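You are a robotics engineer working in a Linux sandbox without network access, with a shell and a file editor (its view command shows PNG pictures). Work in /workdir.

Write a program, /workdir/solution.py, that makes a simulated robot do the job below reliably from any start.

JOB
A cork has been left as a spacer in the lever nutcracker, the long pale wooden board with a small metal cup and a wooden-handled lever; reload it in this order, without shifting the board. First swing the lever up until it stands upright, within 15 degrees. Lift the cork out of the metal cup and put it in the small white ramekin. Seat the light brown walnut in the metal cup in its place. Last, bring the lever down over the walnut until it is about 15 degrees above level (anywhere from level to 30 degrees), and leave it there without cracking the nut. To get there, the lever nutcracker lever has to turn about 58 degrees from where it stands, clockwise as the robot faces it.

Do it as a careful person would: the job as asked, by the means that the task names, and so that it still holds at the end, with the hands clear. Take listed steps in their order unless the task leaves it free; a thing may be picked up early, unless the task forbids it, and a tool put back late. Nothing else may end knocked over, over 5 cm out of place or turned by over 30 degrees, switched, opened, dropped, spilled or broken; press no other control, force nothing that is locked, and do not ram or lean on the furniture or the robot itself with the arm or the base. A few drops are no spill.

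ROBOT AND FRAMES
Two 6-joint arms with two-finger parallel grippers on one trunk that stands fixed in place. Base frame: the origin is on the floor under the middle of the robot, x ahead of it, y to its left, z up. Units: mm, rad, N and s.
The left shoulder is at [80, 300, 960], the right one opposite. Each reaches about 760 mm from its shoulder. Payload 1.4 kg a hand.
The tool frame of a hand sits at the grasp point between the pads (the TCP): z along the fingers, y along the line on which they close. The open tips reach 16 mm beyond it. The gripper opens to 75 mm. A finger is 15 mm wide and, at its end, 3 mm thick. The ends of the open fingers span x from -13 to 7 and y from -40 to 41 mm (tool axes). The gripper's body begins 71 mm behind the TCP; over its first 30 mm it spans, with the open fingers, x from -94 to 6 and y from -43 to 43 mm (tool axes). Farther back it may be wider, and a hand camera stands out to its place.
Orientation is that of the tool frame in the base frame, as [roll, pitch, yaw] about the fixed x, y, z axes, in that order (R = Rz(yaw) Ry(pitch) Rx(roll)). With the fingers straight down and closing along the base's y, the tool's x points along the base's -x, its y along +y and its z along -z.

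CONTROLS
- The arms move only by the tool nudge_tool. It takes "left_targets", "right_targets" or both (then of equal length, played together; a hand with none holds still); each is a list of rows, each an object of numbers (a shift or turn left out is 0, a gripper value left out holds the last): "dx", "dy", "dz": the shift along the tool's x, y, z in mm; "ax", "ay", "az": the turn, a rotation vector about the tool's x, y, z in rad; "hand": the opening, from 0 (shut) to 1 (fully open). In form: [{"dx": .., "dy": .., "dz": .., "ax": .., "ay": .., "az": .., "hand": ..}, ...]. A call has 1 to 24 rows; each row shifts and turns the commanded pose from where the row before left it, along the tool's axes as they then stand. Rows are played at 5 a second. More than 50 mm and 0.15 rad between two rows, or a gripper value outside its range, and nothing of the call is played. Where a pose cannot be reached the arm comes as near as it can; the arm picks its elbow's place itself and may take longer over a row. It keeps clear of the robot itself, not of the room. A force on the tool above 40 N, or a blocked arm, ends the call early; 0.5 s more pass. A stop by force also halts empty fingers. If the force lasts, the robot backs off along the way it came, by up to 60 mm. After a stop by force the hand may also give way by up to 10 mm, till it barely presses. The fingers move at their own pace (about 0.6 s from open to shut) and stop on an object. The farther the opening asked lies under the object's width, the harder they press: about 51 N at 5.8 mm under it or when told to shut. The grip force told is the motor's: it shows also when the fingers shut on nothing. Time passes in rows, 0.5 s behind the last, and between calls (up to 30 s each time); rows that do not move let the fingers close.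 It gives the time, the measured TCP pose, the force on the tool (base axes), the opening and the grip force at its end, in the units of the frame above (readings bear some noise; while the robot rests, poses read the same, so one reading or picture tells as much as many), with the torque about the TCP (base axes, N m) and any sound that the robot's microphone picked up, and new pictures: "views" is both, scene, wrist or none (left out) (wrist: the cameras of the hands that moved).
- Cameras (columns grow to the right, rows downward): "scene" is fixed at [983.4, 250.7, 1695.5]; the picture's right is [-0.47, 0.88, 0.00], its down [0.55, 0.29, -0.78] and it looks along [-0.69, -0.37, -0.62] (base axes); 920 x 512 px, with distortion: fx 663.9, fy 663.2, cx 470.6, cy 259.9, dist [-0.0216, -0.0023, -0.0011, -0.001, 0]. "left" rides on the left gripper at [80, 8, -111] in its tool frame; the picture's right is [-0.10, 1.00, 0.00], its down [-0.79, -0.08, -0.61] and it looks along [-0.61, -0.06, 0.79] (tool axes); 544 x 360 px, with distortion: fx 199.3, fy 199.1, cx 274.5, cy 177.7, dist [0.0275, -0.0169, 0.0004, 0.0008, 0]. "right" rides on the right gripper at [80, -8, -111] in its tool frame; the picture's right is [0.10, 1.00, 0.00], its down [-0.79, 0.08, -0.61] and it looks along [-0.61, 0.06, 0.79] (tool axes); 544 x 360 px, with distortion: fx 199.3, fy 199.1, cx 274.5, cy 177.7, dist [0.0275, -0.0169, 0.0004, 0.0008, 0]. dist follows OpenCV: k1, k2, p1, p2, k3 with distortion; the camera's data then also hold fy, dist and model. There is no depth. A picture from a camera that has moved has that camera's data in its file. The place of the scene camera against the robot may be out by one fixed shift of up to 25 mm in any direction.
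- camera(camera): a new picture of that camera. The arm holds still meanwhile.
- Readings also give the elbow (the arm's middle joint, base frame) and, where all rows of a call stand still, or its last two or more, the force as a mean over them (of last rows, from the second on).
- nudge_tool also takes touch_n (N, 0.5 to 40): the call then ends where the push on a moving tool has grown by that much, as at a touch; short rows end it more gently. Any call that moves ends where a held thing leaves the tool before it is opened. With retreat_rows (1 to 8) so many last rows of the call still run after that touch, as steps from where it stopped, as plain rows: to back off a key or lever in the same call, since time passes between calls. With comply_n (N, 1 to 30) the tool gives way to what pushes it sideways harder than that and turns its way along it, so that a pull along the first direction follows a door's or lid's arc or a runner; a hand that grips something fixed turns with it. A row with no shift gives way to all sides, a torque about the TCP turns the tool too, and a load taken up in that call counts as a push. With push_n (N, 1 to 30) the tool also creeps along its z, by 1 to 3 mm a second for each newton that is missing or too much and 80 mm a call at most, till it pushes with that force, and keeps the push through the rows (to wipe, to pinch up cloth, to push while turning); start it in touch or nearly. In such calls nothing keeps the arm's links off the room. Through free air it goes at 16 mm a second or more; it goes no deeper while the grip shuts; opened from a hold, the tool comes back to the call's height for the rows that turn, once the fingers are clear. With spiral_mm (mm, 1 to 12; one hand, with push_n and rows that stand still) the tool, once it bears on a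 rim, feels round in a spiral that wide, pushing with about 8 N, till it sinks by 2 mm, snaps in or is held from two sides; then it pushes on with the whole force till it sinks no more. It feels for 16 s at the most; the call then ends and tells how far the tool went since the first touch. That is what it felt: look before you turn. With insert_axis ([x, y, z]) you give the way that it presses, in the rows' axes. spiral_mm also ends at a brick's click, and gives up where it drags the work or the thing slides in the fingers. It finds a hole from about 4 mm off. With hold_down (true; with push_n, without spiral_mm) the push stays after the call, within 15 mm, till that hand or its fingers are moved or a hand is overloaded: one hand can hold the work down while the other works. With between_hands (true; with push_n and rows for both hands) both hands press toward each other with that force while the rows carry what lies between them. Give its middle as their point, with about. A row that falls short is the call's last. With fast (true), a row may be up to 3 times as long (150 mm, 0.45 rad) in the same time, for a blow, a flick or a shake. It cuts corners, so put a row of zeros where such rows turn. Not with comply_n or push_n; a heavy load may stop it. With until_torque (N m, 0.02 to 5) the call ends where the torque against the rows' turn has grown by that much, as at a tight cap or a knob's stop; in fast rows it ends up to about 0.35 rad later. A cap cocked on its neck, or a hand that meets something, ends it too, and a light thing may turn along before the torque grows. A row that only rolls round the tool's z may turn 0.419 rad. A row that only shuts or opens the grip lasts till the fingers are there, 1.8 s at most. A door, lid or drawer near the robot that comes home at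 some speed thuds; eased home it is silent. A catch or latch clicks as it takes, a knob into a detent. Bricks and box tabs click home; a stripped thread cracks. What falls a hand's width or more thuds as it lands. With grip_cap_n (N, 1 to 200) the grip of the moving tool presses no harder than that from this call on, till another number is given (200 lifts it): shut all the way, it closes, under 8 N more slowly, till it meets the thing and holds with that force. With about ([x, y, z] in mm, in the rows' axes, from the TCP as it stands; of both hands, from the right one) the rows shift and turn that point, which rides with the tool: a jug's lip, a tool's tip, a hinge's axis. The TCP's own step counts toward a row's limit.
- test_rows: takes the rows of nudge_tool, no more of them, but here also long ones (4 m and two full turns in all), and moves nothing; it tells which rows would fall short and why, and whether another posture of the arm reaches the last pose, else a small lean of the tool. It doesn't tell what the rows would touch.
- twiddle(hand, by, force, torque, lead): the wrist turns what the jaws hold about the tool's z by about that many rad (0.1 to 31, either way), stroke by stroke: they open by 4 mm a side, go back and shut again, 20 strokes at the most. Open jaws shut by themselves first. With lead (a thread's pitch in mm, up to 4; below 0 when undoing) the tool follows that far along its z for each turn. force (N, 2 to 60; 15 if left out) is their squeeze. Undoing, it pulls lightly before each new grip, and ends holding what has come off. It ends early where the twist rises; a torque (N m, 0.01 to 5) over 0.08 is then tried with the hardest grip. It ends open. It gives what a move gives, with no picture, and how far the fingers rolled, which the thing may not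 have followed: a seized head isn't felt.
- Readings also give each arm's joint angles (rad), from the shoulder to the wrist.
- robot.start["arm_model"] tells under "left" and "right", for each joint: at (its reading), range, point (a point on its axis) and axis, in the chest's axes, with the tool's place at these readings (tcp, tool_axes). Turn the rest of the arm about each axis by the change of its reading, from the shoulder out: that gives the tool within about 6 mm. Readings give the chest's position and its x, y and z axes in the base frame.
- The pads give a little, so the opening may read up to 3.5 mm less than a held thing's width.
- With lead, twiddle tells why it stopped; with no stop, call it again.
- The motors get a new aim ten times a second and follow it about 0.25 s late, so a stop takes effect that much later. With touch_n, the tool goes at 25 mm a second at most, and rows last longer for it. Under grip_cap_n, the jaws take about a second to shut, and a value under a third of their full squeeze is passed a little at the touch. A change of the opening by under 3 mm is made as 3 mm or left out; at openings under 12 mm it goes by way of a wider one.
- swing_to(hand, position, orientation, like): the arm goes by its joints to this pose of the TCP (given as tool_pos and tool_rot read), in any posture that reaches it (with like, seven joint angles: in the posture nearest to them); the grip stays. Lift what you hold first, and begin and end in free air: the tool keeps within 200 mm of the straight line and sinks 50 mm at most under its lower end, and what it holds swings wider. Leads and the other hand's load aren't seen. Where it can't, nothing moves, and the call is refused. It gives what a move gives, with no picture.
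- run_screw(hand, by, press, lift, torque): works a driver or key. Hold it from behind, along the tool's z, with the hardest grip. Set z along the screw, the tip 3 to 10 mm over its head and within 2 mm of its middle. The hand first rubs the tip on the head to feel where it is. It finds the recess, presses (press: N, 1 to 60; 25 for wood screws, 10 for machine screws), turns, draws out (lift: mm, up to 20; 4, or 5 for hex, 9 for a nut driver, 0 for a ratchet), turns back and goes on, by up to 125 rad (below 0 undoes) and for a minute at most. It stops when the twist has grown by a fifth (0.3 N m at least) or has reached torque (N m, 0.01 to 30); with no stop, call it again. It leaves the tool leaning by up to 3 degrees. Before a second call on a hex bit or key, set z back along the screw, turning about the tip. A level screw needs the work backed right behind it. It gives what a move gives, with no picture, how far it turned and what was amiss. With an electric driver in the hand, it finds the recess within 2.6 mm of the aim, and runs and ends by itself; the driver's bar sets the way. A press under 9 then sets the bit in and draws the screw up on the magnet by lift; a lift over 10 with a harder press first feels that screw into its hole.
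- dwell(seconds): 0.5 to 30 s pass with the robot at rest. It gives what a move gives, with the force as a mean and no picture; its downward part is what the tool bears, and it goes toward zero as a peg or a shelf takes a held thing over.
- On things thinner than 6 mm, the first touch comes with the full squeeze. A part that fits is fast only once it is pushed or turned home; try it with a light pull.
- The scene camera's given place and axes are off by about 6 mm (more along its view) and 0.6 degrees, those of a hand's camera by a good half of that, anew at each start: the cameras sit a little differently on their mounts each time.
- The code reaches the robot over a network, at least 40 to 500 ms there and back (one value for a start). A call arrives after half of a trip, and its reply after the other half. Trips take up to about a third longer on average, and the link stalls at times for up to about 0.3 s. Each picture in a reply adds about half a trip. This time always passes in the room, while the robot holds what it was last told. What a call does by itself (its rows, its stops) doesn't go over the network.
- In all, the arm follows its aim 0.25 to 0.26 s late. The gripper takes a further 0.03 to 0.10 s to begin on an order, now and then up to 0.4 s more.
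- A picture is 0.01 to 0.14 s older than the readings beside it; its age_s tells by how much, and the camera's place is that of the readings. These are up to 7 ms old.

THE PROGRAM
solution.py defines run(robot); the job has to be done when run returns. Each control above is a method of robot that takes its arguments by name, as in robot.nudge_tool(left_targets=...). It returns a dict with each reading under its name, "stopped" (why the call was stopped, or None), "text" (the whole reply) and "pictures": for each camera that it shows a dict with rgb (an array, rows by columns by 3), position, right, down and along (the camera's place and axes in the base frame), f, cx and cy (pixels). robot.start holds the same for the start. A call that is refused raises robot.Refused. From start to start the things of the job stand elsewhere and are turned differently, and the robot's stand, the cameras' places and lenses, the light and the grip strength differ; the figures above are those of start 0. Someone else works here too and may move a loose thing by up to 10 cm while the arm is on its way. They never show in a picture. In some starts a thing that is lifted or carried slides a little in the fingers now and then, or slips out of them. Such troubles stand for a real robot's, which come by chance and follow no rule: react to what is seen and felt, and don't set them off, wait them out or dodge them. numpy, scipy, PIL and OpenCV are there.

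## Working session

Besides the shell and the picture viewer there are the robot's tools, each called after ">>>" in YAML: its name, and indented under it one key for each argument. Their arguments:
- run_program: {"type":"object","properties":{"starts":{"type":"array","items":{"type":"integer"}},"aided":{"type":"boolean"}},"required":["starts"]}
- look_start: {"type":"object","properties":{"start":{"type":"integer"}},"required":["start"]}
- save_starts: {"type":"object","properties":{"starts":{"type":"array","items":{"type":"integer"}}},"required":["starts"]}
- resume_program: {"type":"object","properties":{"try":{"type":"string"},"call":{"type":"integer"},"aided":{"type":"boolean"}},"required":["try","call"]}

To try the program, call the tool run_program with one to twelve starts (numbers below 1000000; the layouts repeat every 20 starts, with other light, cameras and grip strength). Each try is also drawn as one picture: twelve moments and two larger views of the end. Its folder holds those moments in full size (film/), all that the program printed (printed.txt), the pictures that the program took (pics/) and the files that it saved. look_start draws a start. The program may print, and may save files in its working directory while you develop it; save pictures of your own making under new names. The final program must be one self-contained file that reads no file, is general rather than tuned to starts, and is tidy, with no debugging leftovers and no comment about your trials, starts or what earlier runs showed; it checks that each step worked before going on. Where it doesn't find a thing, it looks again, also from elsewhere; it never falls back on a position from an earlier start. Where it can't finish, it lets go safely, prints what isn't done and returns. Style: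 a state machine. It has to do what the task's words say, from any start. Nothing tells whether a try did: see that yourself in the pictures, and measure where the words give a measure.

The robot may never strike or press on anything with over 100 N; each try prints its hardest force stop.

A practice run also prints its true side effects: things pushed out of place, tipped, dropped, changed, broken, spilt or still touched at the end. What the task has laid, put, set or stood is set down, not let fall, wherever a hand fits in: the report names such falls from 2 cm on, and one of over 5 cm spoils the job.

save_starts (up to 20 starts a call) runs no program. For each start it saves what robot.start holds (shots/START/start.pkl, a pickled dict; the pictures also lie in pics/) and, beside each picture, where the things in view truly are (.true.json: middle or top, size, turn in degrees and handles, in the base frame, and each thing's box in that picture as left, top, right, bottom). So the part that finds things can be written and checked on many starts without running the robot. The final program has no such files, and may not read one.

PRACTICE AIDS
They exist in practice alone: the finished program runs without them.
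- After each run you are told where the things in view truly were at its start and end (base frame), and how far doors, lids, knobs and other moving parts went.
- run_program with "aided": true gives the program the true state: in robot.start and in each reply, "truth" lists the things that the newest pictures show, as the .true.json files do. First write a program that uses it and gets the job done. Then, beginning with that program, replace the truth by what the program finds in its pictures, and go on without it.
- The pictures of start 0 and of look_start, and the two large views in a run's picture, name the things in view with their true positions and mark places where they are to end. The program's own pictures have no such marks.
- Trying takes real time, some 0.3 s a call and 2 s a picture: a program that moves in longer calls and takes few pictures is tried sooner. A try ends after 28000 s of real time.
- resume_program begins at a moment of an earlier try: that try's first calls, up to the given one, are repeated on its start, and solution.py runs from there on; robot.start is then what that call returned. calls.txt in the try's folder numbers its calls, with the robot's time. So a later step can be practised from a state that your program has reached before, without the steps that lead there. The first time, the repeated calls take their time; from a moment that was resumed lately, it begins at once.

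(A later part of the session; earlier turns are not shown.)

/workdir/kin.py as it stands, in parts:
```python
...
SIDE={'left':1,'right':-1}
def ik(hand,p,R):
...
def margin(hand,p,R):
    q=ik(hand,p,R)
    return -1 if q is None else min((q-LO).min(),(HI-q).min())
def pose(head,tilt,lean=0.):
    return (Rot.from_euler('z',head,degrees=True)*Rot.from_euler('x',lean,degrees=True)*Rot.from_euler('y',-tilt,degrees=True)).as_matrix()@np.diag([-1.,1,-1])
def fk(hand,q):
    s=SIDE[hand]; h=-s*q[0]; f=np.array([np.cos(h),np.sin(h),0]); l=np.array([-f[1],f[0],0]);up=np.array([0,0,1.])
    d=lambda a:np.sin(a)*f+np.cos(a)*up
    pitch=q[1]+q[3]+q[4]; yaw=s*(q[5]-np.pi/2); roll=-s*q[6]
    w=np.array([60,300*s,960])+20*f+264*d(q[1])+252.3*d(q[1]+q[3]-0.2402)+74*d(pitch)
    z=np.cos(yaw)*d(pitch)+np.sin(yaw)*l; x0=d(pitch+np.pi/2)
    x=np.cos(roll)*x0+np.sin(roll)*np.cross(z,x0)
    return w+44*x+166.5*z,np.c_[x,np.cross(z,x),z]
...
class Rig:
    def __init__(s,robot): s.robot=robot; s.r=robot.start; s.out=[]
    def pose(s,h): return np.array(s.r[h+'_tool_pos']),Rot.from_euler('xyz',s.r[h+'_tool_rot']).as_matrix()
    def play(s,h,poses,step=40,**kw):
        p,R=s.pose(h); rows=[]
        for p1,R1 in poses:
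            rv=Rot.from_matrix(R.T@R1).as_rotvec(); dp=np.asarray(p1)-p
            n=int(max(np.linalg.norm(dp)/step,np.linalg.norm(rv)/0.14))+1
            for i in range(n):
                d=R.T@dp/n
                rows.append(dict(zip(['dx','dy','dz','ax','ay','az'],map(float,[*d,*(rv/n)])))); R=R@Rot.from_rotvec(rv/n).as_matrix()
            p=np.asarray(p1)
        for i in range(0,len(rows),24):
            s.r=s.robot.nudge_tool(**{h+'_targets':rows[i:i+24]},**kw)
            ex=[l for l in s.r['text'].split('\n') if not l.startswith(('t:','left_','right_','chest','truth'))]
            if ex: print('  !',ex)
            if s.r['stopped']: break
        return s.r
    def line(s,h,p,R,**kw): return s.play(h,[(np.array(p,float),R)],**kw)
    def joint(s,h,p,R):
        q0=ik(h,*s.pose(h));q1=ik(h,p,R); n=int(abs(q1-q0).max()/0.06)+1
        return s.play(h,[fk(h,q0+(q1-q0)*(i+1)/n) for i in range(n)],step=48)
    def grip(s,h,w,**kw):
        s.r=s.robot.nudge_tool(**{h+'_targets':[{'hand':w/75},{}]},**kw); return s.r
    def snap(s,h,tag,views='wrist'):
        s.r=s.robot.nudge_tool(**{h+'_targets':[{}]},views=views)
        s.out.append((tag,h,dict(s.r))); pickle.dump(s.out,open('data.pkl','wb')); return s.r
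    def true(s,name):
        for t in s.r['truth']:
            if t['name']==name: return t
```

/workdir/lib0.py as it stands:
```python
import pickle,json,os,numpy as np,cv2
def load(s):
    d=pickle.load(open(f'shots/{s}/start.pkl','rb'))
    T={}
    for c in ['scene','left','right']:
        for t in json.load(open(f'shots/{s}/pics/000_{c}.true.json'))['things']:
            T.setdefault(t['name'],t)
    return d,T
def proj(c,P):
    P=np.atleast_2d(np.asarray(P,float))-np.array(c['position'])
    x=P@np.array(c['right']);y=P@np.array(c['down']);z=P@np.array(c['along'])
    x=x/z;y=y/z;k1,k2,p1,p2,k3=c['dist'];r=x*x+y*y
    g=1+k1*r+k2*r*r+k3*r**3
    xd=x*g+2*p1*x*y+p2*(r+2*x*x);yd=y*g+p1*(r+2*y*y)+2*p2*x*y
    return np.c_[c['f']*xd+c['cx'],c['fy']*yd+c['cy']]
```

>>> run_program:
  starts: [0]
  aided: true

```text
start 0: the program ran to its end; ended at 57 s after 33 calls; force stops 0; side effects: none; picture: runs/004_start0/film.png
truly, at the start (base frame, mm): lever nutcracker lever middle [560.0, -109.0, 1046.0], turned to -29.8 degrees (shut -95.0, open 6.0); bottle cork middle [560.0, -203.0, 955.0], turned 90.0 degrees; ramekin middle [452.0, 133.0, 933.0], turned -108.0 degrees; walnut middle [439.0, -168.0, 924.0], turned -165.0 degrees; nutcracker cup top [560.0, -203.0, 935.0], turned -180.0 degrees; lime middle [520.0, -495.0, 933.0], turned 90.0 degrees; lever nutcracker middle [560.0, -123.0, 945.0], turned -180.0 degrees; top baking drawer middle [587.0, 400.0, 781.0], slid to 0.0 (shut 0.0, open 430.0); bench cloth middle [498.0, 572.0, 911.0], its own corners [[607.0, 479.0, 911.0], [592.0, 676.0, 911.0], [394.0, 662.0, 911.0], [409.0, 465.0, 911.0]], 100% lying open; kitchen scale tare button middle [684.0, 345.0, 929.0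], slid to -0.0 (shut 0.0, open 2.0); third baking drawer middle [586.0, 400.0, 636.0], slid to 0.0 (shut 0.0, open 430.0); bowl cupboard left door middle [390.0, -151.0, 511.0], turned to 0.0 degrees (shut 0.0, open 95.0); juice glass middle [690.0, -505.0, 953.0], turned 90.0 degrees
truly, at the end (base frame, mm): lever nutcracker lever middle [560.0, -109.0, 1046.0], turned to -29.8 degrees (shut -95.0, open 6.0); bottle cork middle [560.0, -203.0, 955.0], turned 90.0 degrees; ramekin middle [452.0, 133.0, 933.0], turned -108.0 degrees; walnut middle [439.0, -168.0, 924.0], turned -165.0 degrees; nutcracker cup top [560.0, -203.0, 935.0], turned -180.0 degrees; lime middle [520.0, -495.0, 933.0], turned 90.0 degrees; lever nutcracker middle [560.0, -123.0, 945.0], turned -180.0 degrees; hand coffee mill crank middle [801.0, 110.0, 1108.0], turned to -0.0 degrees (shut 0.0, open 360.0); juice glass middle [690.0, -505.0, 953.0], turned 90.0 degrees
truly, parts that move: lever nutcracker lever turns from -95 (shut) to 6 (open) degrees: -29.8 at the start, -29.8 to -29.8 on the way, -29.8 at the end; top baking drawer slides from 0 (shut) to 430 (open) mm: 0 at the start, 0 to 0 on the way, 0 at the end; kitchen scale tare button slides from 0 (shut) to 2 (open) mm: -0 at the start, -0 to -0 on the way, -0 at the end; third baking drawer slides from 0 (shut) to 430 (open) mm: 0 at the start, 0 to 0 on the way, 0 at the end; bowl cupboard left door turns from 0 (shut) to 95 (open) degrees: 0 at the start, 0 to 0 on the way, 0 at the end; hand coffee mill crank turns from 0 (shut) to 360 (open) degrees: -0 at the start, -0 to -0 on the way, -0 at the end
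  ! ["left joints allow a turn about the tool's z of: [2.094, -2.094]"]
  ! ["left joints allow a turn about the tool's z of: [1.571, -0.524]"]
  ! ["left joints allow a turn about the tool's z of: [0.175, -0.698]"]
  ! ["left joints allow a turn about the tool's z of: [0.0, -0.698]"]
  ! ["left joints allow a turn about the tool's z of: [0.349, -2.443]"]
  ! ["left joints allow a turn about the tool's z of: [0.0, -1.92]"]
  ! ["left joints allow a turn about the tool's z of: [2.967, -0.873]"]
  ! ["left joints allow a turn about the tool's z of: [3.142, -0.698]"]
```

```bash
cd /workdir; python3 -c "
from lib0 import *
from kin import *
D=pickle.load(open('runs/004_start0/data.pkl','rb'))
ims=[]
def rect(r,ax,lo,off):
    c=r['pictures']['scene'];p=np.array(r['left_tool_pos']);R=Rot.from_euler('xyz',r['left_tool_rot']).as_matrix()
    print(R.T@(c['position']-p))
    k=2;n=300*k
    U,V=np.meshgrid(np.arange(n)/k+lo[0],np.arange(n)/k+lo[1]);Q=np.tile(np.array(off,float),(n*n,1));Q[:,ax[0]]=U.ravel();Q[:,ax[1]]=V.ravel()
    uv=proj(c,Q@R.T+p).reshape(n,n,2).astype(np.float32)
    im=cv2.remap((255*(c['rgb'][:,:,::-1]/255.)**.6).astype(np.uint8),uv,None,cv2.INTER_CUBIC);o=im.copy()
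    for t in range(0,300,20):
        cv2.line(o,(t*k,0),(t*k,n),(0,0,255) if t+lo[0]==0 else (255,200,0),1);cv2.line(o,(0,t*k),(n,t*k),(0,0,255) if t+lo[1]==0 else (255,200,0),1)
    im=cv2.addWeighted(im,.6,o,.4,0)
    for t in range(0,300,40):
        cv2.putText(im,str(t+lo[0]),(t*k,12),0,.4,(0,0,255));cv2.putText(im,str(t+lo[1]),(0,t*k),0,.4,(0,0,255))
    return im
a=[rect(D[0][2],(0,2),(-160,-260),(0,0,0)),rect(D[3][2],(1,2),(-140,-260),(-20,0,0)),rect(D[6][2],(0,1),(-160,-140),(0,0,-60))]
b=[rect(D[2][2],(0,2),(-160,-260),(0,0,0)),rect(D[5][2],(1,2),(-140,-260),(-20,0,0)),rect(D[8][2],(0,1),(-160,-140),(0,0,-60))]
cv2.imwrite('v/z.png',np.vstack([np.hstack(a),np.hstack(b)]))
"
```

```text
[  5.61652198 616.10673604 -54.81089749]
[573.9859907   -2.78052983 -63.08923148]
[-26.69967523   1.3705912  534.28044024]
[  5.97749454 615.91539942 -54.8664772 ]
[574.20485522  -1.57490478 -63.29647635]
[-20.18547973   1.90735729 533.69047059]
```

View /workdir/v/z.png

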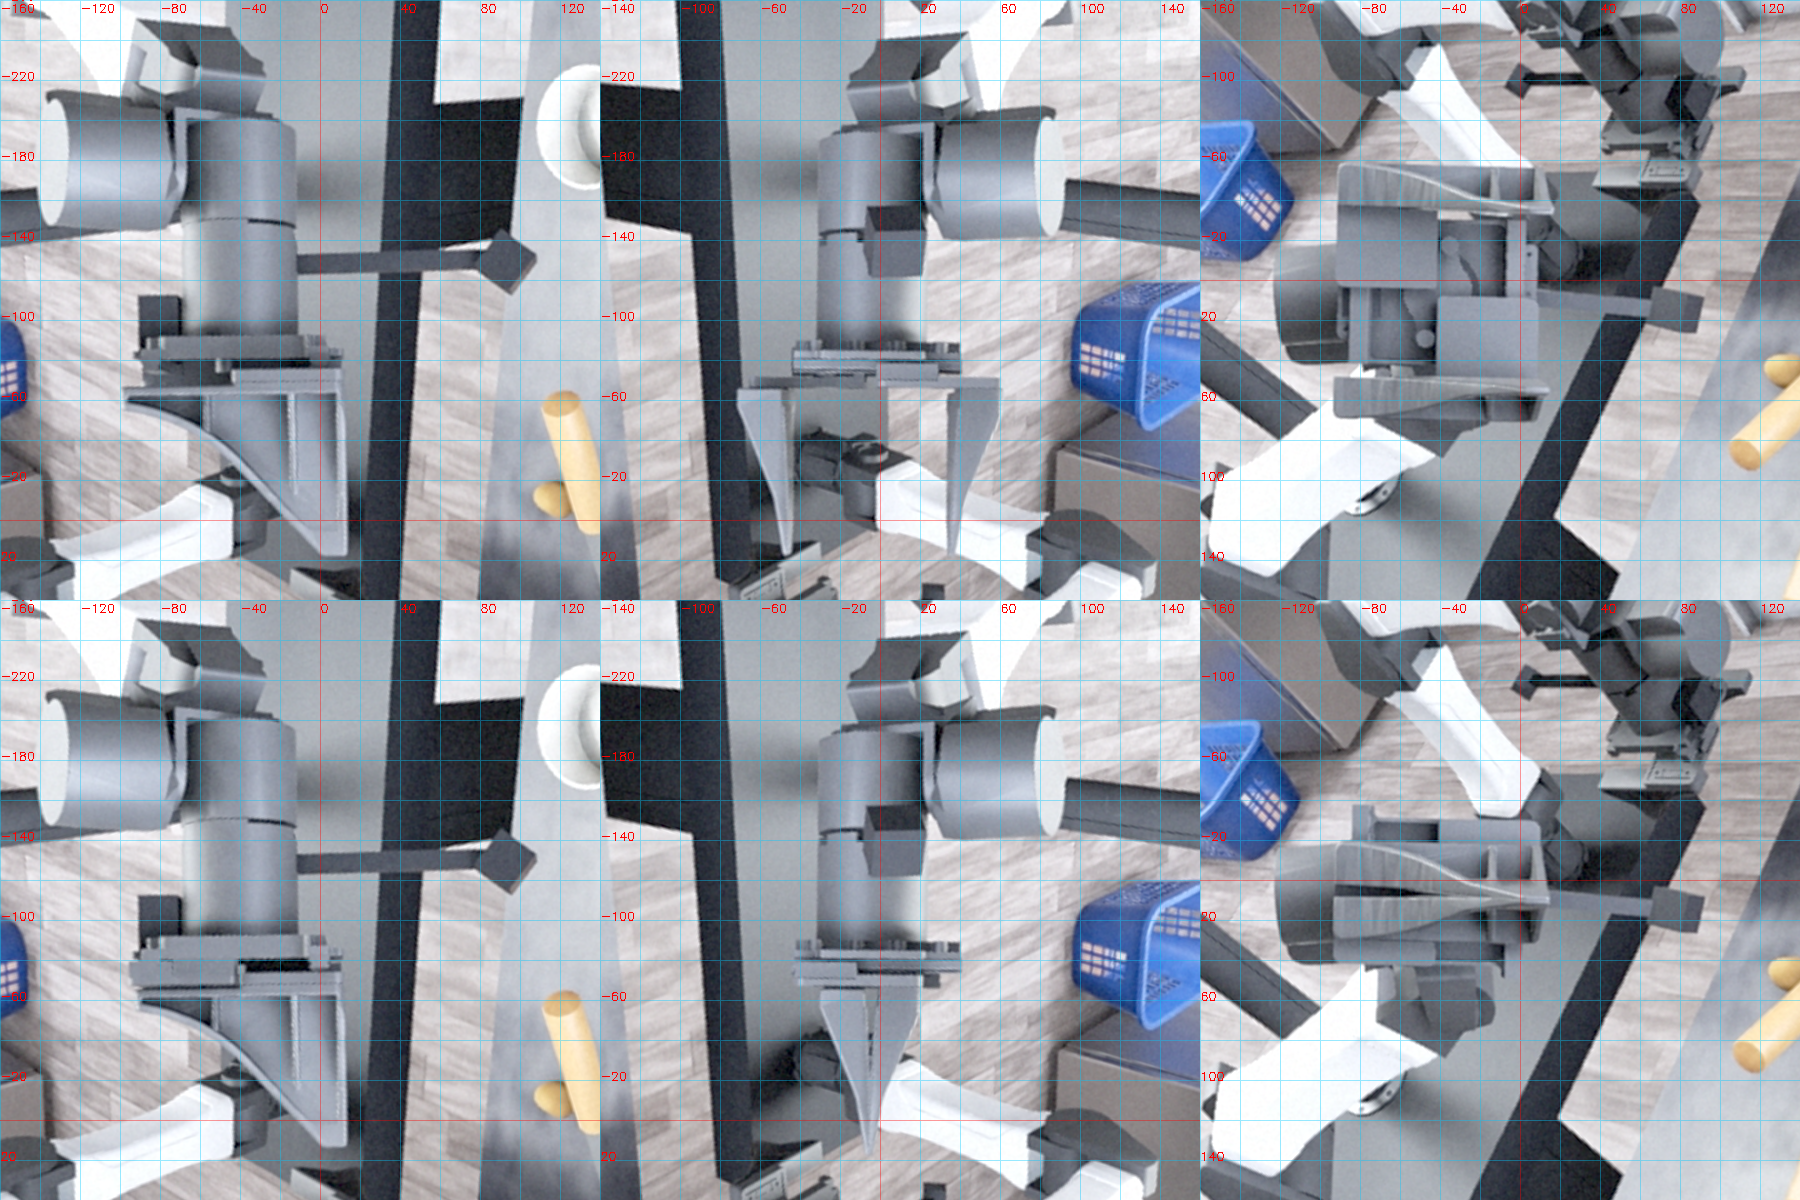

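```bash
cd /workdir; sed -i "s/('t:','left_','right_','chest','truth')/('t:','left_','right_','chest','truth','left joints','right joints')/" kin.py; cat kin.py > solution.py; cat >> solution.py <<'E'
def run(robot):
    g=Rig(robot); h='right'
    piv=np.array(g.true('lever nutcracker lever')['pivot'])
    g.r=robot.nudge_tool(right_targets=[{'dz':-35}]*4,left_targets=[{'dz':-35}]*4)
    def at(a,back=0,r=210):
        a=np.radians(a);u=np.array([0,np.cos(a),np.sin(a)]);z=np.array([1.,0,0])
        return piv+r*u-back*z,np.c_[-u,np.cross(z,-u),z]
    g.joint('left',[430,130,1180],pose(-50,50))
    g.joint(h,[420,-300,1150],pose(0,70))
    g.joint(h,*at(30,70)); g.snap(h,'lever')
    g.line(h,*at(30,-10),step=20); g.snap(h,'lever')
    g.grip(h,40)
    def rep(a):
        r=g.snap(h,'lever','both'); b=g.true('lever nutcracker')
        print(a,g.true('lever nutcracker lever')['now'],b and (b['centre'],b['tilt']),r[h+'_contact_force'],(g.pose(h)[0]-at(a,-10)[0]).round(1))
    a0=30
    for a in (40,60,80,90,94,97,100,103,95):
        g.play(h,[at(x,-10) for x in np.linspace(a0,a,abs(a-a0)//3+1)[1:]]); rep(a); a0=a
    g.grip(h,75); rep(95)
    g.line(h,*at(95,80),step=20); rep(95)
    for p,R in [([420,-200,1200],pose(0,45)),([470,-200,1020],pose(0,35)),([510,-200,975],pose(0,55))]:
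        g.joint(h,p,R); g.snap(h,'view')
    g.joint(h,[350,-400,1100],pose(0,45))
    for p,R in [([500,-60,1100],pose(-55,50)),([520,-80,1020],pose(-60,45))]:
        print(margin('left',p,R))
        g.joint('left',p,R); g.snap('left','view')
E
```

```text
(no output)
```

>>> run_program:
  starts: [7]
  aided: true

```text
start 7: the program crashed; ended at 69 s after 38 calls; force stops 0; side effects: nutcracker was pushed out of place; picture: runs/005_start7/film.png
truly, at the start (base frame, mm): lever nutcracker lever middle [560.0, -62.0, 1046.0], turned to -30.0 degrees (shut -95.0, open 6.0); bottle cork middle [560.0, -156.0, 955.0], turned 90.0 degrees; ramekin middle [548.0, 149.0, 933.0], turned 61.0 degrees; walnut middle [422.0, -182.0, 924.0], turned 63.0 degrees; nutcracker cup top [560.0, -156.0, 935.0], turned -180.0 degrees; lime middle [520.0, -448.0, 933.0], turned 90.0 degrees; top baking drawer middle [587.0, 450.0, 781.0], slid to 0.0 (shut 0.0, open 430.0); lever nutcracker middle [560.0, -76.0, 945.0], turned -180.0 degrees; bench cloth middle [498.0, 622.0, 911.0], its own corners [[607.0, 529.0, 911.0], [592.0, 726.0, 911.0], [394.0, 712.0, 911.0], [409.0, 515.0, 911.0]], 100% lying open; kitchen scale tare button middle [684.0, 395.0, 929.0], slid to -0.0 (shut 0.0, open 2.0); third baking drawer middle [586.0, 450.0, 636.0], slid to 0.0 (shut 0.0, open 430.0); medium mixing bowl middle [552.0, -327.0, 557.0], turned -94.0 degrees; juice glass middle [690.0, -458.0, 953.0], turned 90.0 degrees; bowl cupboard left door middle [390.0, -101.0, 511.0], turned to 0.0 degrees (shut 0.0, open 95.0); bowl cupboard right door middle [390.0, -499.0, 511.0], turned to 0.0 degrees (shut 0.0, open 95.0)
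truly, at the end (base frame, mm): lever nutcracker lever middle [554.0, -200.0, 1033.0], turned to -24.5 degrees (shut -95.0, open 6.0); bottle cork middle [563.0, -300.0, 955.0], turned 94.0 degrees; ramekin middle [548.0, 149.0, 933.0], turned 61.0 degrees; walnut middle [422.0, -182.0, 924.0], turned 63.0 degrees; nutcracker cup top [563.0, -301.0, 935.0], turned -175.0 degrees; lime middle [520.0, -448.0, 933.0], turned 90.0 degrees; lever nutcracker middle [556.0, -220.0, 945.0], turned -175.0 degrees; hand coffee mill crank middle [801.0, 160.0, 1108.0], turned to -0.0 degrees (shut 0.0, open 360.0); juice glass middle [690.0, -458.0, 953.0], turned 90.0 degrees; coffee mill drawer middle [778.0, 230.0, 950.0], turned -90.0 degrees; hand coffee mill middle [800.0, 230.0, 995.0], turned -90.0 degrees; kitchen scale tare button middle [684.0, 395.0, 929.0], slid to -0.0 (shut 0.0, open 2.0)
truly, parts that move: lever nutcracker lever turns from -95 (shut) to 6 (open) degrees: -30 at the start, -31.7 to -24.5 on the way, -24.5 at the end; top baking drawer slides from 0 (shut) to 430 (open) mm: 0 at the start, 0 to 0 on the way, 0 at the end; kitchen scale tare button slides from 0 (shut) to 2 (open) mm: -0 at the start, -0 to -0 on the way, -0 at the end; third baking drawer slides from 0 (shut) to 430 (open) mm: 0 at the start, 0 to 0 on the way, 0 at the end; bowl cupboard left door turns from 0 (shut) to 95 (open) degrees: 0 at the start, 0 to 0 on the way, 0 at the end; bowl cupboard right door turns from 0 (shut) to 95 (open) degrees: 0 at the start, 0 to 0 on the way, 0 at the end; hand coffee mill crank turns from 0 (shut) to 360 (open) degrees: -0 at the start, -0 to -0 on the way, -0 at the end; lever orange press lever turns from -80 (shut) to 16 (open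) degrees: -80 at the start, -80 to -80 on the way, -80 at the end
40 -30.0 ([560.0, -75.0, 945.0], 0) [3.9, 6.2, -2.4] [  3.4  12.1 -28.4]
60 -30.1 ([554.0, -94.0, 989.0], 19) [4.5, 5.9, -4.2] [ -4.6   1.9 -21. ]
80 -30.9 ([555.0, -165.0, 1007.0], 28) [4.3, 4.7, -0.8] [-6.2 -2.2  0.7]
90 -31.1 ([559.0, -201.0, 1007.0], 28) [4.7, 5.0, -1.4] [-1.5 -1.5  4.7]
94 -31.1 ([559.0, -213.0, 1007.0], 28) [4.1, 3.7, 0.6] [-0.6  1.6  4.1]
97 -31.2 ([559.0, -224.0, 1007.0], 28) [4.6, 4.0, 0.8] [-1.3  1.8  4.2]
100 -31.5 ([560.0, -249.0, 1001.0], 25) [3.3, 4.3, -0.7] [-0.3 -3.2  7.9]
103 -31.6 ([559.0, -248.0, 1000.0], 25) [4.4, 5.7, 1.9] [-0.4  9.3  7.7]
95 -31.7 ([558.0, -243.0, 993.0], 21) [-4.0, 3.1, -3.3] [-2.8 -2.7 -4. ]
95 -24.5 ([556.0, -220.0, 945.0], 0) [-4.1, -0.4, -3.4] [ -1.9 -21.   -4.4]
95 -24.5 ([556.0, -220.0, 945.0], 0) [2.4, -0.1, 1.9] [-86.2  -4.2  11.1]
-1
Traceback (most recent call last):
  File "solution.py", line 88, in run
    g.joint('left',p,R); g.snap('left','view')
    ~~~~~~~^^^^^^^^^^^^
  File "solution.py", line 53, in joint
    q0=ik(h,*s.pose(h));q1=ik(h,p,R); n=int(abs(q1-q0).max()/0.06)+1
                                                ~~^~~
TypeError: unsupported operand type(s) for -: 'NoneType' and 'float'
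```

View /workdir/runs/005_start7/film.png

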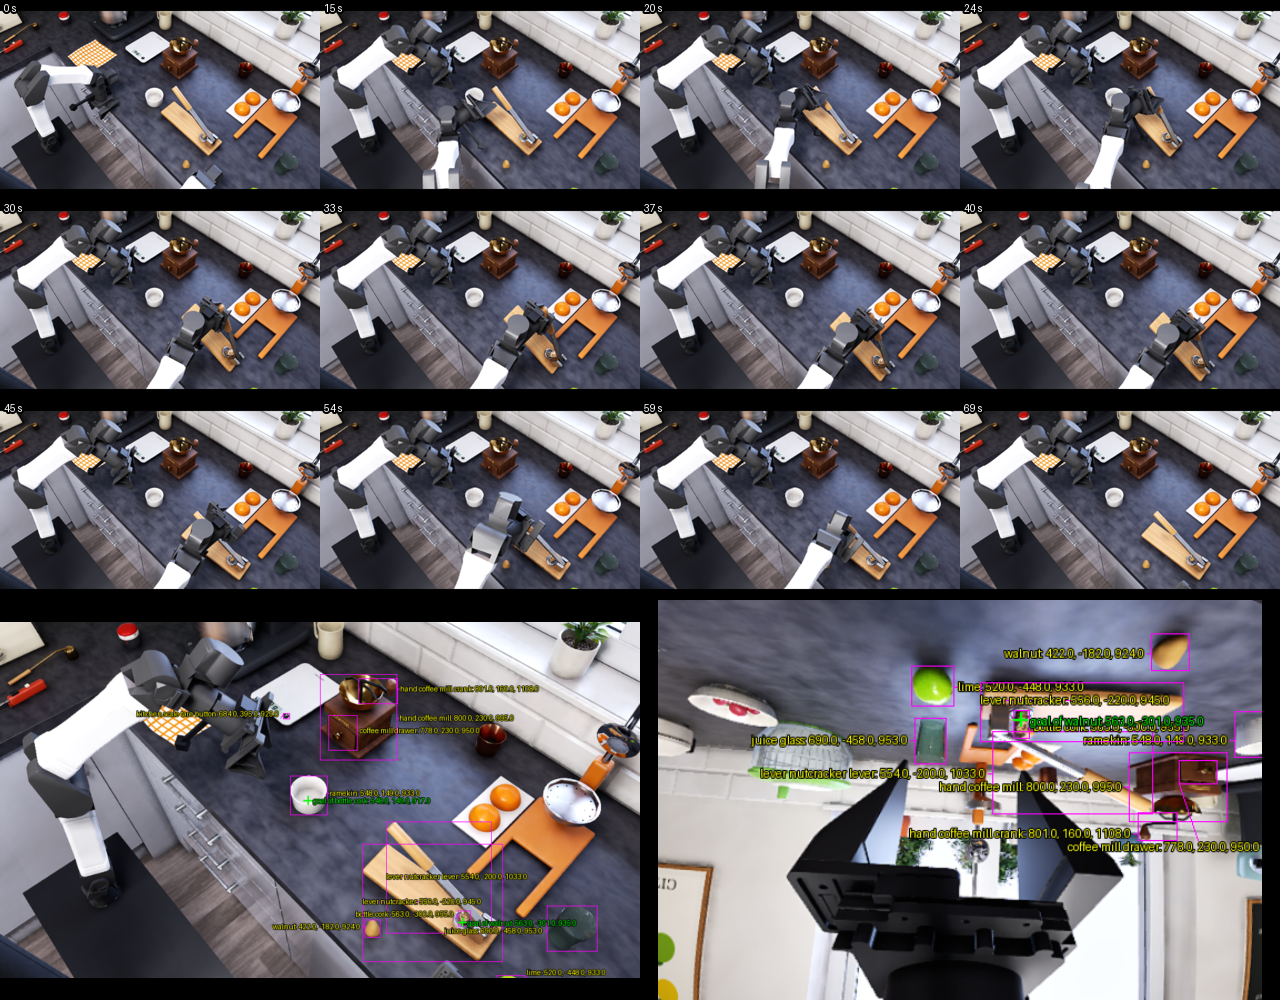

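```bash
cd /workdir; python3 - <<'E'
s=open('kin.py').read()
s=s.replace("s.r=robot.start; s.out=[]","s.r=robot.start; s.out=[]; s.cmd={h:s.pose(h) for h in SIDE}")
s=s.replace("p,R=s.pose(h); rows=[]","p,R=s.cmd[h]; rows=[]")
s=s.replace("        for i in range(0,len(rows),24):","        s.cmd[h]=(p,R)\n        for i in range(0,len(rows),24):")
s=s.replace("q0=ik(h,*s.pose(h))","q0=ik(h,*s.cmd[h])")
s+='''
def jac(h,q):
    p,R=fk(h,q);J=np.zeros((6,7))
    for i in range(7):
        d=np.zeros(7);d[i]=1e-5;p1,R1=fk(h,q+d);J[:3,i]=(p1-p)/1e-2;J[3:,i]=Rot.from_matrix(R1@R.T).as_rotvec()/1e-5
    return J
np.set_printoptions(suppress=True,linewidth=200)
def diag(g,h,tag=''):
    q=np.array(g.r[h+'_joint angles']);qc=ik(h,*g.cmd[h]);w=np.r_[g.r[h+'_contact_force'],g.r[h+'_moment']]
    k=[0,1,3,4,5,6]
    print(tag,h[0],g.r[h+'_tool_pos'],'e',(g.pose(h)[0]-g.cmd[h][0]).round(0),'F',w[:3],'dq',((qc-q)[k]*1000).round(0),'tau',(-jac(h,q).T@w)[k].round(2))
'''
open('kin.py','w').write(s)
E
cat kin.py > solution.py; cat >> solution.py <<'E'
def run(robot):
    g=Rig(robot); h='right'
    piv=np.array(g.true('lever nutcracker lever')['pivot'])
    for k in SIDE: g.line(k,g.cmd[k][0]+[0,0,130],g.cmd[k][1])
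    def at(a,back=0,r=205):
        a=np.radians(a);u=np.array([0,np.cos(a),np.sin(a)]);z=np.array([1.,0,0])
        return piv+r*u-back*z,np.c_[-u,np.cross(z,-u),z]
    R=pose(-35,42);P=piv+[-25,250,-40+16]
    g.joint('left',P+[-50,50,80],R); g.grip('left',0); diag(g,'left')
    for dz in (20,10,0,-10,-20,-30,-40,-50,-60):
        g.line('left',P+[0,0,dz],R,step=10); diag(g,'left',dz)
        if g.r['left_contact_force'][2]>22: break
    g.joint(h,[420,-300,1150],pose(0,70)); diag(g,h)
    g.joint(h,*at(30,70)); diag(g,h)
    g.line(h,*at(30,-10),step=20); diag(g,h)
    g.grip(h,40)
    def rep(a):
        r=g.snap(h,'lever','scene'); b=g.true('lever nutcracker');l=g.true('lever nutcracker lever')
        diag(g,h,(a,l and l['now'],b and (b['centre'],b['tilt'])))
    a0=30
    for a in (35,40,50,60,70,80,90,95,100,90,80,70):
        g.play(h,[at(x,-10) for x in np.linspace(a0,a,abs(a-a0)//3+2)[1:]]); rep(a); a0=a
    diag(g,'left')
E
```

```text
(no output)
```

>>> run_program:
  starts: [2]
  aided: true

```text
start 2: the program ran to its end; ended at 55 s after 41 calls; force stops 0; side effects: nutcracker is still touched; picture: runs/006_start2/film.png
truly, at the start (base frame, mm): lever nutcracker lever middle [560.0, -14.0, 1046.0], turned to -30.0 degrees (shut -95.0, open 6.0); bottle cork middle [560.0, -108.0, 955.0], turned 90.0 degrees; ramekin middle [579.0, 296.0, 933.0], turned -114.0 degrees; walnut middle [498.0, -267.0, 924.0], turned 19.0 degrees; nutcracker cup top [560.0, -108.0, 935.0], turned 180.0 degrees; lime middle [520.0, -400.0, 933.0], turned 90.0 degrees; bench cloth middle [498.0, 522.0, 911.0], its own corners [[607.0, 429.0, 911.0], [592.0, 626.0, 911.0], [394.0, 612.0, 911.0], [409.0, 415.0, 911.0]], 100% lying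 open; top baking drawer middle [587.0, 350.0, 781.0], slid to 0.0 (shut 0.0, open 430.0); lever nutcracker middle [560.0, -28.0, 945.0], turned 180.0 degrees; third baking drawer middle [586.0, 350.0, 636.0], slid to 0.0 (shut 0.0, open 430.0); kitchen scale tare button middle [684.0, 295.0, 929.0], slid to -0.0 (shut 0.0, open 2.0); bowl cupboard left door middle [390.0, -201.0, 511.0], turned to 0.0 degrees (shut 0.0, open 95.0); juice glass middle [690.0, -410.0, 953.0], turned 90.0 degrees
truly, at the end (base frame, mm): lever nutcracker lever middle [560.0, -15.0, 1048.0], turned to -31.0 degrees (shut -95.0, open 6.0); bottle cork middle [560.0, -108.0, 955.0], turned 90.0 degrees; ramekin middle [579.0, 296.0, 933.0], turned -114.0 degrees; walnut middle [498.0, -267.0, 924.0], turned 19.0 degrees; nutcracker cup top [560.0, -108.0, 935.0], turned 180.0 degrees; lever nutcracker middle [560.0, -28.0, 945.0], turned 180.0 degrees; coffee mill drawer middle [778.0, 130.0, 950.0], turned -90.0 degrees; kitchen scale tare button middle [684.0, 295.0, 929.0], slid to -0.0 (shut 0.0, open 2.0); hand coffee mill middle [800.0, 130.0, 995.0], turned -90.0 degrees; hand coffee mill crank middle [801.0, 60.0, 1108.0], turned to -0.0 degrees (shut 0.0, open 360.0); top baking drawer middle [587.0, 350.0, 781.0], slid to 0.0 (shut 0.0, open 430.0); kitchen scale middle [770.0, 350.0, 919.0], turned -90.0 degrees; half orange middle [810.0, -130.0, 935.0], turned 90.0 degrees; small plastic board middle [850.0, -130.0, 913.0], turned 90.0 degrees; juice glass middle [690.0, -410.0, 953.0], turned 90.0 degrees; half orange middle [895.0, -130.0, 935.0], turned 90.0 degrees
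truly, parts that move: lever nutcracker lever turns from -95 (shut) to 6 (open) degrees: -30 at the start, -31.2 to -29.8 on the way, -31 at the end; top baking drawer slides from 0 (shut) to 430 (open) mm: 0 at the start, 0 to 0 on the way, 0 at the end; third baking drawer slides from 0 (shut) to 430 (open) mm: 0 at the start, 0 to 0 on the way, 0 at the end; kitchen scale tare button slides from 0 (shut) to 2 (open) mm: -0 at the start, -0 to -0 on the way, -0 at the end; bowl cupboard left door turns from 0 (shut) to 95 (open) degrees: 0 at the start, 0 to 0 on the way, 0 at the end; hand coffee mill crank turns from 0 (shut) to 360 (open) degrees: -0 at the start, -0 to -0 on the way, -0 at the end
 [531.8, -0.4, 1094.9] e [-38. -32.  22.] F [-6.2 -5.4 -0.2] dq [ -12.  221. -240.   13.  -17.  -89.] tau [ 0.64  1.1  -0.8  -0.15 -1.08  0.03]
(35, -30.5, ([560.0, -28.0, 945.0], 0)) r [535.3, 1.0, 1082.7] e [-35. -21.  -5.] F [ 3.2  5.9 -2.3] dq [ -14.  173. -230.  -12.   16.  -91.] tau [-1.86 -1.96 -0.15 -0.07  1.12 -0.26]
(40, -30.5, ([560.0, -28.0, 945.0], 0)) r [535.5, -1.7, 1082.7] e [-34. -13. -19.] F [ 3.4  6.  -4.4] dq [ -16.  154. -227.  -34.   51.  -91.] tau [-1.92 -3.18 -1.1  -0.48  1.22 -0.29]
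(50, -31.2, ([560.0, -28.0, 945.0], 0)) r [536.6, -45.4, 1132.1] e [-33. -31.   5.] F [ 0.1  0.3 -0.3] dq [  11.  194. -207.  -32.   26.  -82.] tau [-0.18 -0.28 -0.19 -0.12  0.12  0.01]
(60, -31.2, ([560.0, -28.0, 945.0], 0)) r [538.5, -75.7, 1155.3] e [-32. -32.   8.] F [3.2 3.8 0.8] dq [  18.  178. -176.  -27.   16.  -72.] tau [-1.04 -0.51  0.7   0.41  0.63 -0.09]
(70, -31.1, ([560.0, -28.0, 945.0], 0)) r [539.2, -108.7, 1169.0] e [-31. -33.   6.] F [3.6 2.5 1.7] dq [  34.  173. -161.  -35.   36.  -75.] tau [-0.47 -0.07  1.03  0.57  0.41 -0.05]
(80, -31.1, ([560.0, -28.0, 945.0], 0)) r [539.9, -143.9, 1175.8] e [-30. -33.   4.] F [3.8 1.9 1.2] dq [  46.  162. -148.  -33.   43.  -67.] tau [-0.29 -0.35  0.77  0.46  0.3  -0.03]
(90, -31.1, ([560.0, -28.0, 945.0], 0)) r [540.7, -180.4, 1176.1] e [-29. -34.   1.] F [2.9 1.7 1.4] dq [  65.  152. -134.  -40.   62.  -70.] tau [-0.42 -0.03  0.86  0.51  0.22 -0.08]
(95, -31.1, ([560.0, -28.0, 945.0], 0)) r [540.1, -198.4, 1173.6] e [-30. -35.  -1.] F [3.8 1.5 0.8] dq [  75.  148. -128.  -45.   74.  -65.] tau [-0.3  -0.52  0.57  0.37  0.18 -0.  ]
(100, -31.0, ([560.0, -28.0, 945.0], 0)) r [539.8, -215.7, 1169.0] e [-30. -34.  -3.] F [3.1 1.4 1.9] dq [  78.  142. -123.  -50.   75.  -61.] tau [-0.39  0.1   1.02  0.53  0.18 -0.04]
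(90, -31.0, ([560.0, -28.0, 945.0], 0)) r [535.5, -182.5, 1178.2] e [-34. -36.   3.] F [-4.2 -2.6 -3. ] dq [  70.  176. -155.  -35.   77.  -79.] tau [ 0.69 -0.26 -1.58 -0.83 -0.36  0.03]
(80, -31.0, ([560.0, -28.0, 945.0], 0)) r [535.4, -147.8, 1176.1] e [-35. -37.   4.] F [-2.7 -2.7 -1.4] dq [  55.  187. -168.  -43.   62.  -86.] tau [ 0.82  0.15 -0.81 -0.46 -0.4   0.06]
(70, -31.0, ([560.0, -28.0, 945.0], 0)) r [535.2, -113.0, 1168.0] e [-35. -37.   5.] F [-2.4 -1.9 -1.6] dq [  39.  196. -182.  -45.   46.  -85.] tau [ 0.41 -0.17 -0.93 -0.51 -0.29  0.02]
 l [567.5, 95.1, 940.7] e [32. -9. 55.] F [-1.3  0.5  7.6] dq [  6.  47.  41. 103.   4.   1.] tau [-0.02  4.05  2.79  1.05  0.13  0.01]
```

```bash
cd /workdir; head -18 runs/006_start2/printed.txt | cut -c1-330
```

```text
 l [484.9, 155.9, 1026.5] e [-0.  2.  0.] F [ 0.4 -0.3  0.7] dq [ 4.  3. -5.  2.  1. -1.] tau [-0.04  0.26  0.34  0.18  0.03 -0.03]
20 l [532.3, 106.9, 967.4] e [-3.  3.  1.] F [-7.8  3.  -1. ] dq [ 6. 11. -8. -7. 11.  5.] tau [-0.11 -0.5  -2.38 -1.95  0.1  -0.1 ]
10 l [536.5, 105.2, 965.3] e [2. 1. 9.] F [0.4 0.8 2. ] dq [ 6. 13. 10. -5. 11.  5.] tau [ 0.39  0.94  0.74  0.23 -0.06  0.07]
0 l [536.3, 105.1, 953.5] e [1. 1. 8.] F [2.9 0.1 2.8] dq [ 6. 10.  7. -3. 11.  5.] tau [ 0.58  1.31  1.62  0.82 -0.14  0.07]
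-10 l [536.7, 104.9, 944.5] e [2. 1. 8.] F [0.3 0.6 1.8] dq [ 6. 12.  9. -4. 11.  5.] tau [ 0.29  0.82  0.63  0.18 -0.08  0.08]
-20 l [541.5, 103.0, 943.8] e [ 6. -1. 18.] F [2.5 0.  3.7] dq [ 6. 20. 18.  7. 11.  3.] tau [ 0.48  1.81  1.93  0.9  -0.13  0.08]
-30 l [549.2, 100.2, 943.2] e [14. -4. 27.] F [0.3 1.3 4.3] dq [ 6. 25. 25. 38. 11.  3.] tau [ 0.69  2.18  1.63  0.58 -0.13  0.05]
-40 l [554.5, 98.2, 942.0] e [20. -6. 36.] F [0.7 1.9 6.6] dq [ 5. 34. 28. 59. 11.  3.] tau [ 1.06  3.34  2.55  0.93 -0.24  0.12]
-50 l [560.7, 96.0, 941.3] e [26. -8. 45.] F [ 3.4 -0.2  5.8] dq [ 5. 41. 35. 79. 11.  3.] tau [ 0.58  3.09  3.15  1.52 -0.13  0.1 ]
-60 l [566.0, 93.9, 940.6] e [ 31. -10.  55.] F [ 0.5 -0.3  7. ] dq [ 5. 47. 41. 99. 11.  3.] tau [-0.08  3.76  3.03  1.3   0.11  0.06]
 r [419.6, -299.9, 1149.5] e [-0.  0. -1.] F [ 3.  -0.5  2.8] dq [ -2.  -5.   8. -12.  -3.  -3.] tau [ 0.2   0.34  1.37  0.92 -0.09 -0.02]
  ! ['right hand out of reach, approached as far as the arm can: row 17 (row 17: the arm would meet the other arm; short by 13.0 mm and 0.017 rad)']
 r [508.2, -1.3, 1088.4] e [ 18. -33.  16.] F [-3.8 -4.7 -0.9] dq [ 80.  90. -28. -97.  84. -92.] tau [ 0.92  0.28 -1.08 -0.37 -0.86  0.12]
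  ! ['right hand out of reach, approached as far as the arm can: row 2 (row 2: the arm would meet the other arm; short by 5.0 mm and 0.0 rad)']
 r [531.8, -0.4, 1094.9] e [-38. -32.  22.] F [-6.2 -5.4 -0.2] dq [ -12.  221. -240.   13.  -17.  -89.] tau [ 0.64  1.1  -0.8  -0.15 -1.08  0.03]
(35, -30.5, ([560.0, -28.0, 945.0], 0)) r [535.3, 1.0, 1082.7] e [-35. -21.  -5.] F [ 3.2  5.9 -2.3] dq [ -14.  173. -230.  -12.   16.  -91.] tau [-1.86 -1.96 -0.15 -0.07  1.12 -0.26]
(40, -30.5, ([560.0, -28.0, 945.0], 0)) r [535.5, -1.7, 1082.7] e [-34. -13. -19.] F [ 3.4  6.  -4.4] dq [ -16.  154. -227.  -34.   51.  -91.] tau [-1.92 -3.18 -1.1  -0.48  1.22 -0.29]
(50, -31.2, ([560.0, -28.0, 945.0], 0)) r [536.6, -45.4, 1132.1] e [-33. -31.   5.] F [ 0.1  0.3 -0.3] dq [  11.  194. -207.  -32.   26.  -82.] tau [-0.18 -0.28 -0.19 -0.12  0.12  0.01]
```

```bash
cd /workdir; cat >> kin.py <<'E'
K=np.array([80,80,1,80,10,10,10.])
def loaded(h,p,R,F,M=(0,0,0)):
    q=ik(h,p,R); return fk(h,q+jac(h,q).T@np.r_[F,M]/K)
E
cat kin.py > solution.py; cat >> solution.py <<'E'
def run(robot):
    g=Rig(robot); h='right'
    piv=np.array(g.true('lever nutcracker lever')['pivot'])
    for k in SIDE: g.line(k,np.r_[g.cmd[k][0][:2],1015],g.cmd[k][1])
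    def at(a,back=0,r=200):
        a=np.radians(a);u=np.array([0,np.cos(a),np.sin(a)]);X=np.array([1.,0,0]);b=np.radians(15)
        z=np.cos(b)*X+np.sin(b)*u;x=np.sin(b)*X-np.cos(b)*u
        return piv+r*u-back*z,np.c_[x,np.cross(z,x),z]
    R=pose(-20,32,-30);tip=piv+[-15,245,-40];lt=R@[5,0,16];P=tip-lt
    print(R[:,2],margin('left',P,R))
    g.joint('left',P+[-50,50,80],R); g.grip('left',0)
    g.line('left',P+[0,0,20],R,step=20);diag(g,'left')
    for f in (3,10,20):
        F=np.array([0,0,-f])
        g.line('left',*loaded('left',P,R,F,np.cross(lt/1000,F)),step=10); diag(g,'left',f); print('   ',g.pose('left')[0]-P)
    g.joint(h,[420,-300,1150],pose(0,70))
    g.joint(h,*at(30,70))
    g.line(h,*at(30,-10),step=20); diag(g,h)
    g.grip(h,0);diag(g,h,g.r['right_width'])
    def rep(a,f):
        r=g.snap(h,'lever','scene'); b=g.true('lever nutcracker');l=g.true('lever nutcracker lever')
        d=g.pose(h)[0]-piv;am=np.degrees(np.arctan2(d[2],d[1]))
        diag(g,h,(round(a),round(f,1),round(am,1),l and l['now'],b and (b['centre'],b['tilt'])).__repr__().replace('np.float64',''))
        return am
    def cmd(a,f):
        t=np.array([0,-np.sin(np.radians(a)),np.cos(np.radians(a))])
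        return loaded(h,*at(a,-10),f*t)
    a0=rep(30,0)
    for f in (4,7,10,13,16,20,24):
        g.line(h,*cmd(a0,f),step=10); a=rep(a0,f)
        if a>a0+5: break
    for i in range(8):
        b=min(a+12,88)
        g.play(h,[cmd(x,f) for x in np.linspace(a0,b,7)[1:]]); a=rep(b,f); a0=b; f+=(b-a)*0.4
        if abs(a-88)<2: break
    g.line(h,*cmd(a,0),step=10); rep(a,0)
    g.grip(h,75); rep(a,0); g.line(h,*at(a,70),step=20)
    diag(g,'left')
    g.line('left',P,R,step=10);diag(g,'left');g.line('left',P+[0,0,40],R,step=10);diag(g,'left')
E
```

```text
(no output)
```

>>> run_program:
  starts: [2]
  aided: true

```text
start 2: the program ran to its end; ended at 59 s after 37 calls; force stops 0; side effects: none; picture: runs/007_start2/film.png
truly, at the start (base frame, mm): lever nutcracker lever middle [560.0, -14.0, 1046.0], turned to -30.0 degrees (shut -95.0, open 6.0); bottle cork middle [560.0, -108.0, 955.0], turned 90.0 degrees; ramekin middle [579.0, 296.0, 933.0], turned -114.0 degrees; walnut middle [498.0, -267.0, 924.0], turned 19.0 degrees; nutcracker cup top [560.0, -108.0, 935.0], turned 180.0 degrees; lime middle [520.0, -400.0, 933.0], turned 90.0 degrees; bench cloth middle [498.0, 522.0, 911.0], its own corners [[607.0, 429.0, 911.0], [592.0, 626.0, 911.0], [394.0, 612.0, 911.0], [409.0, 415.0, 911.0]], 100% lying open; top baking drawer middle [587.0, 350.0, 781.0], slid to 0.0 (shut 0.0, open 430.0); lever nutcracker middle [560.0, -28.0, 945.0], turned 180.0 degrees; third baking drawer middle [586.0, 350.0, 636.0], slid to 0.0 (shut 0.0, open 430.0); kitchen scale tare button middle [684.0, 295.0, 929.0], slid to -0.0 (shut 0.0, open 2.0); bowl cupboard left door middle [390.0, -201.0, 511.0], turned to 0.0 degrees (shut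 0.0, open 95.0); juice glass middle [690.0, -410.0, 953.0], turned 90.0 degrees
truly, at the end (base frame, mm): lever nutcracker lever middle [560.0, -141.0, 1122.0], turned to -88.1 degrees (shut -95.0, open 6.0); bottle cork middle [560.0, -108.0, 955.0], turned 90.0 degrees; ramekin middle [579.0, 296.0, 933.0], turned -114.0 degrees; walnut middle [498.0, -267.0, 924.0], turned 19.0 degrees; nutcracker cup top [560.0, -108.0, 935.0], turned -180.0 degrees; lever nutcracker middle [560.0, -28.0, 945.0], turned -180.0 degrees; coffee mill drawer middle [778.0, 130.0, 950.0], turned -90.0 degrees; kitchen scale tare button middle [684.0, 295.0, 929.0], slid to -0.0 (shut 0.0, open 2.0); hand coffee mill middle [800.0, 130.0, 995.0], turned -90.0 degrees; hand coffee mill crank middle [801.0, 60.0, 1108.0], turned to -0.0 degrees (shut 0.0, open 360.0); top baking drawer middle [587.0, 350.0, 781.0], slid to 0.0 (shut 0.0, open 430.0); kitchen scale middle [770.0, 350.0, 919.0], turned -90.0 degrees; half orange middle [810.0, -130.0, 935.0], turned 90.0 degrees; juice glass middle [690.0, -410.0, 953.0], turned 90.0 degrees; small plastic board middle [850.0, -130.0, 913.0], turned 90.0 degrees; lever orange press middle [813.0, -260.0, 1022.0], turned -90.0 degrees
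truly, parts that move: lever nutcracker lever turns from -95 (shut) to 6 (open) degrees: -30 at the start, -88.1 to -28 on the way, -88.1 at the end; top baking drawer slides from 0 (shut) to 430 (open) mm: 0 at the start, 0 to 0 on the way, 0 at the end; third baking drawer slides from 0 (shut) to 430 (open) mm: 0 at the start, 0 to 0 on the way, 0 at the end; kitchen scale tare button slides from 0 (shut) to 2 (open) mm: -0 at the start, -0 to -0 on the way, -0 at the end; bowl cupboard left door turns from 0 (shut) to 95 (open) degrees: 0 at the start, 0 to 0 on the way, 0 at the end; hand coffee mill crank turns from 0 (shut) to 360 (open) degrees: -0 at the start, -0 to -0 on the way, -0 at the end; lever orange press lever turns from -80 (shut) to 16 (open) degrees: -80 at the start, -80 to -80 on the way, -80 at the end
1), -28.0, ([560.0, -28.0, 945.0], 0)) r [567.4, 30.0, 1080.3] e [-2.  1.  9.] F [-1.8 -0.7 -0.2] dq [ -4.  11.   1.  22.  -5. -42.] tau [-0.31  0.68  0.32  0.57 -0.07 -0.39]
(32, 4, (33.0), -28.0, ([560.0, -28.0, 945.0], 0)) r [568.1, 27.4, 1082.7] e [ -3.  17. -30.] F [-1.6  3.  -3. ] dq [-20. -31. -10. -42.  17. -29.] tau [-2.13 -1.69 -1.03 -0.46  0.51 -0.31]
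(32, 7, (33.5), -28.0, ([560.0, -28.0, 945.0], 0)) r [568.4, 26.3, 1084.2] e [ -2.  28. -54.] F [-1.3  3.6 -4.9] dq [-28. -48. -22. -92.  39. -42.] tau [-2.54 -3.16 -2.08 -1.15  0.72 -0.49]
(32, 10, (34.3), -28.2, ([560.0, -28.0, 945.0], 0)) r [568.5, 24.8, 1086.6] e [ -0.  40. -76.] F [ 0.5  6.2 -7. ] dq [ -37.  -66.  -33. -136.   57.  -53.] tau [-3.27 -4.77 -2.7  -1.63  1.09 -0.61]
(32, 13, (37.3), -30.9, ([560.0, -28.0, 945.0], 0)) r [567.9, 18.8, 1095.6] e [  3.  48. -91.] F [ -1.5   6.7 -10.4] dq [ -45.  -83.  -45. -148.   53.  -78.] tau [-4.04 -6.44 -4.11 -2.14  0.84 -0.93]
(49, 13, (56.1), -50.5, ([560.0, -28.0, 945.0], 0)) r [568.2, -27.8, 1146.1] e [  2.  57. -63.] F [-1.1  9.5 -6.6] dq [ -62.  -67.  -22. -106.   62.  -98.] tau [-5.42 -4.49 -2.48 -1.37  1.35 -1.16]
(68, (10.3), (71.9), -67.8, ([560.0, -28.0, 945.0], 0)) r [568.2, -78.7, 1175.5] e [ -2.  55. -25.] F [ 1.7 10.9 -1.4] dq [-63. -38.  -0. -38.  86. -77.] tau [-5.32 -2.36 -0.35 -0.55  1.71 -0.97]
(84, (8.8), (85.9), -83.3, ([560.0, -28.0, 945.0], 0)) r [568.3, -130.2, 1188.4] e [-3. 49.  5.] F [-0.2 10.1  0.8] dq [-58. -16.  15.  15.  92. -69.] tau [-5.42 -0.6   0.54  0.05  1.75 -0.93]
(88, (8.0), (89.8), -87.9, ([560.0, -28.0, 945.0], 0)) r [568.1, -145.4, 1189.6] e [-4. 44. 12.] F [ 0.4  8.4 -0.3] dq [-51.  -9.  15.  28.  85. -74.] tau [-4.53 -0.74  0.31  0.12  1.51 -1.01]
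(90, 0, (88.7), -87.9, ([560.0, -28.0, 945.0], 0)) r [567.6, -140.9, 1189.6] e [-2.  5. 17.] F [2.2 3.6 2.6] dq [-16.  -6.  20.  48. -25. -13.] tau [-1.38  0.6   1.42  0.55  0.49 -0.36]
(90, 0, (89.3), -88.0, ([560.0, -28.0, 945.0], 0)) r [569.3, -143.4, 1176.9] e [-0.  2.  4.] F [1.1 1.9 0.4] dq [-6. -4.  8. 13. -6. -6.] tau [-0.75 -0.07  0.39  0.16  0.26 -0.16]
 l [539.9, 113.3, 940.7] e [ 51. -33.  97.] F [-0.6  0.7 18.9] dq [  3. 126.  81. 139. 147. -44.] tau [ 0.22  9.33  6.1   1.36  1.43 -0.38]
 l [543.5, 109.6, 946.6] e [-0.  2.  3.] F [-6.1  2.6 -0.8] dq [ 3.  5.  1. -5.  1.  5.] tau [ 0.08 -0.41 -1.64 -1.32  0.11  0.06]
 l [543.6, 109.4, 985.0] e [-0.  1.  1.] F [-5.   0.9 -3.4] dq [ 3.  4. -2.  0.  1.  5.] tau [-0.5  -1.47 -1.97 -1.23  0.02  0.05]
```

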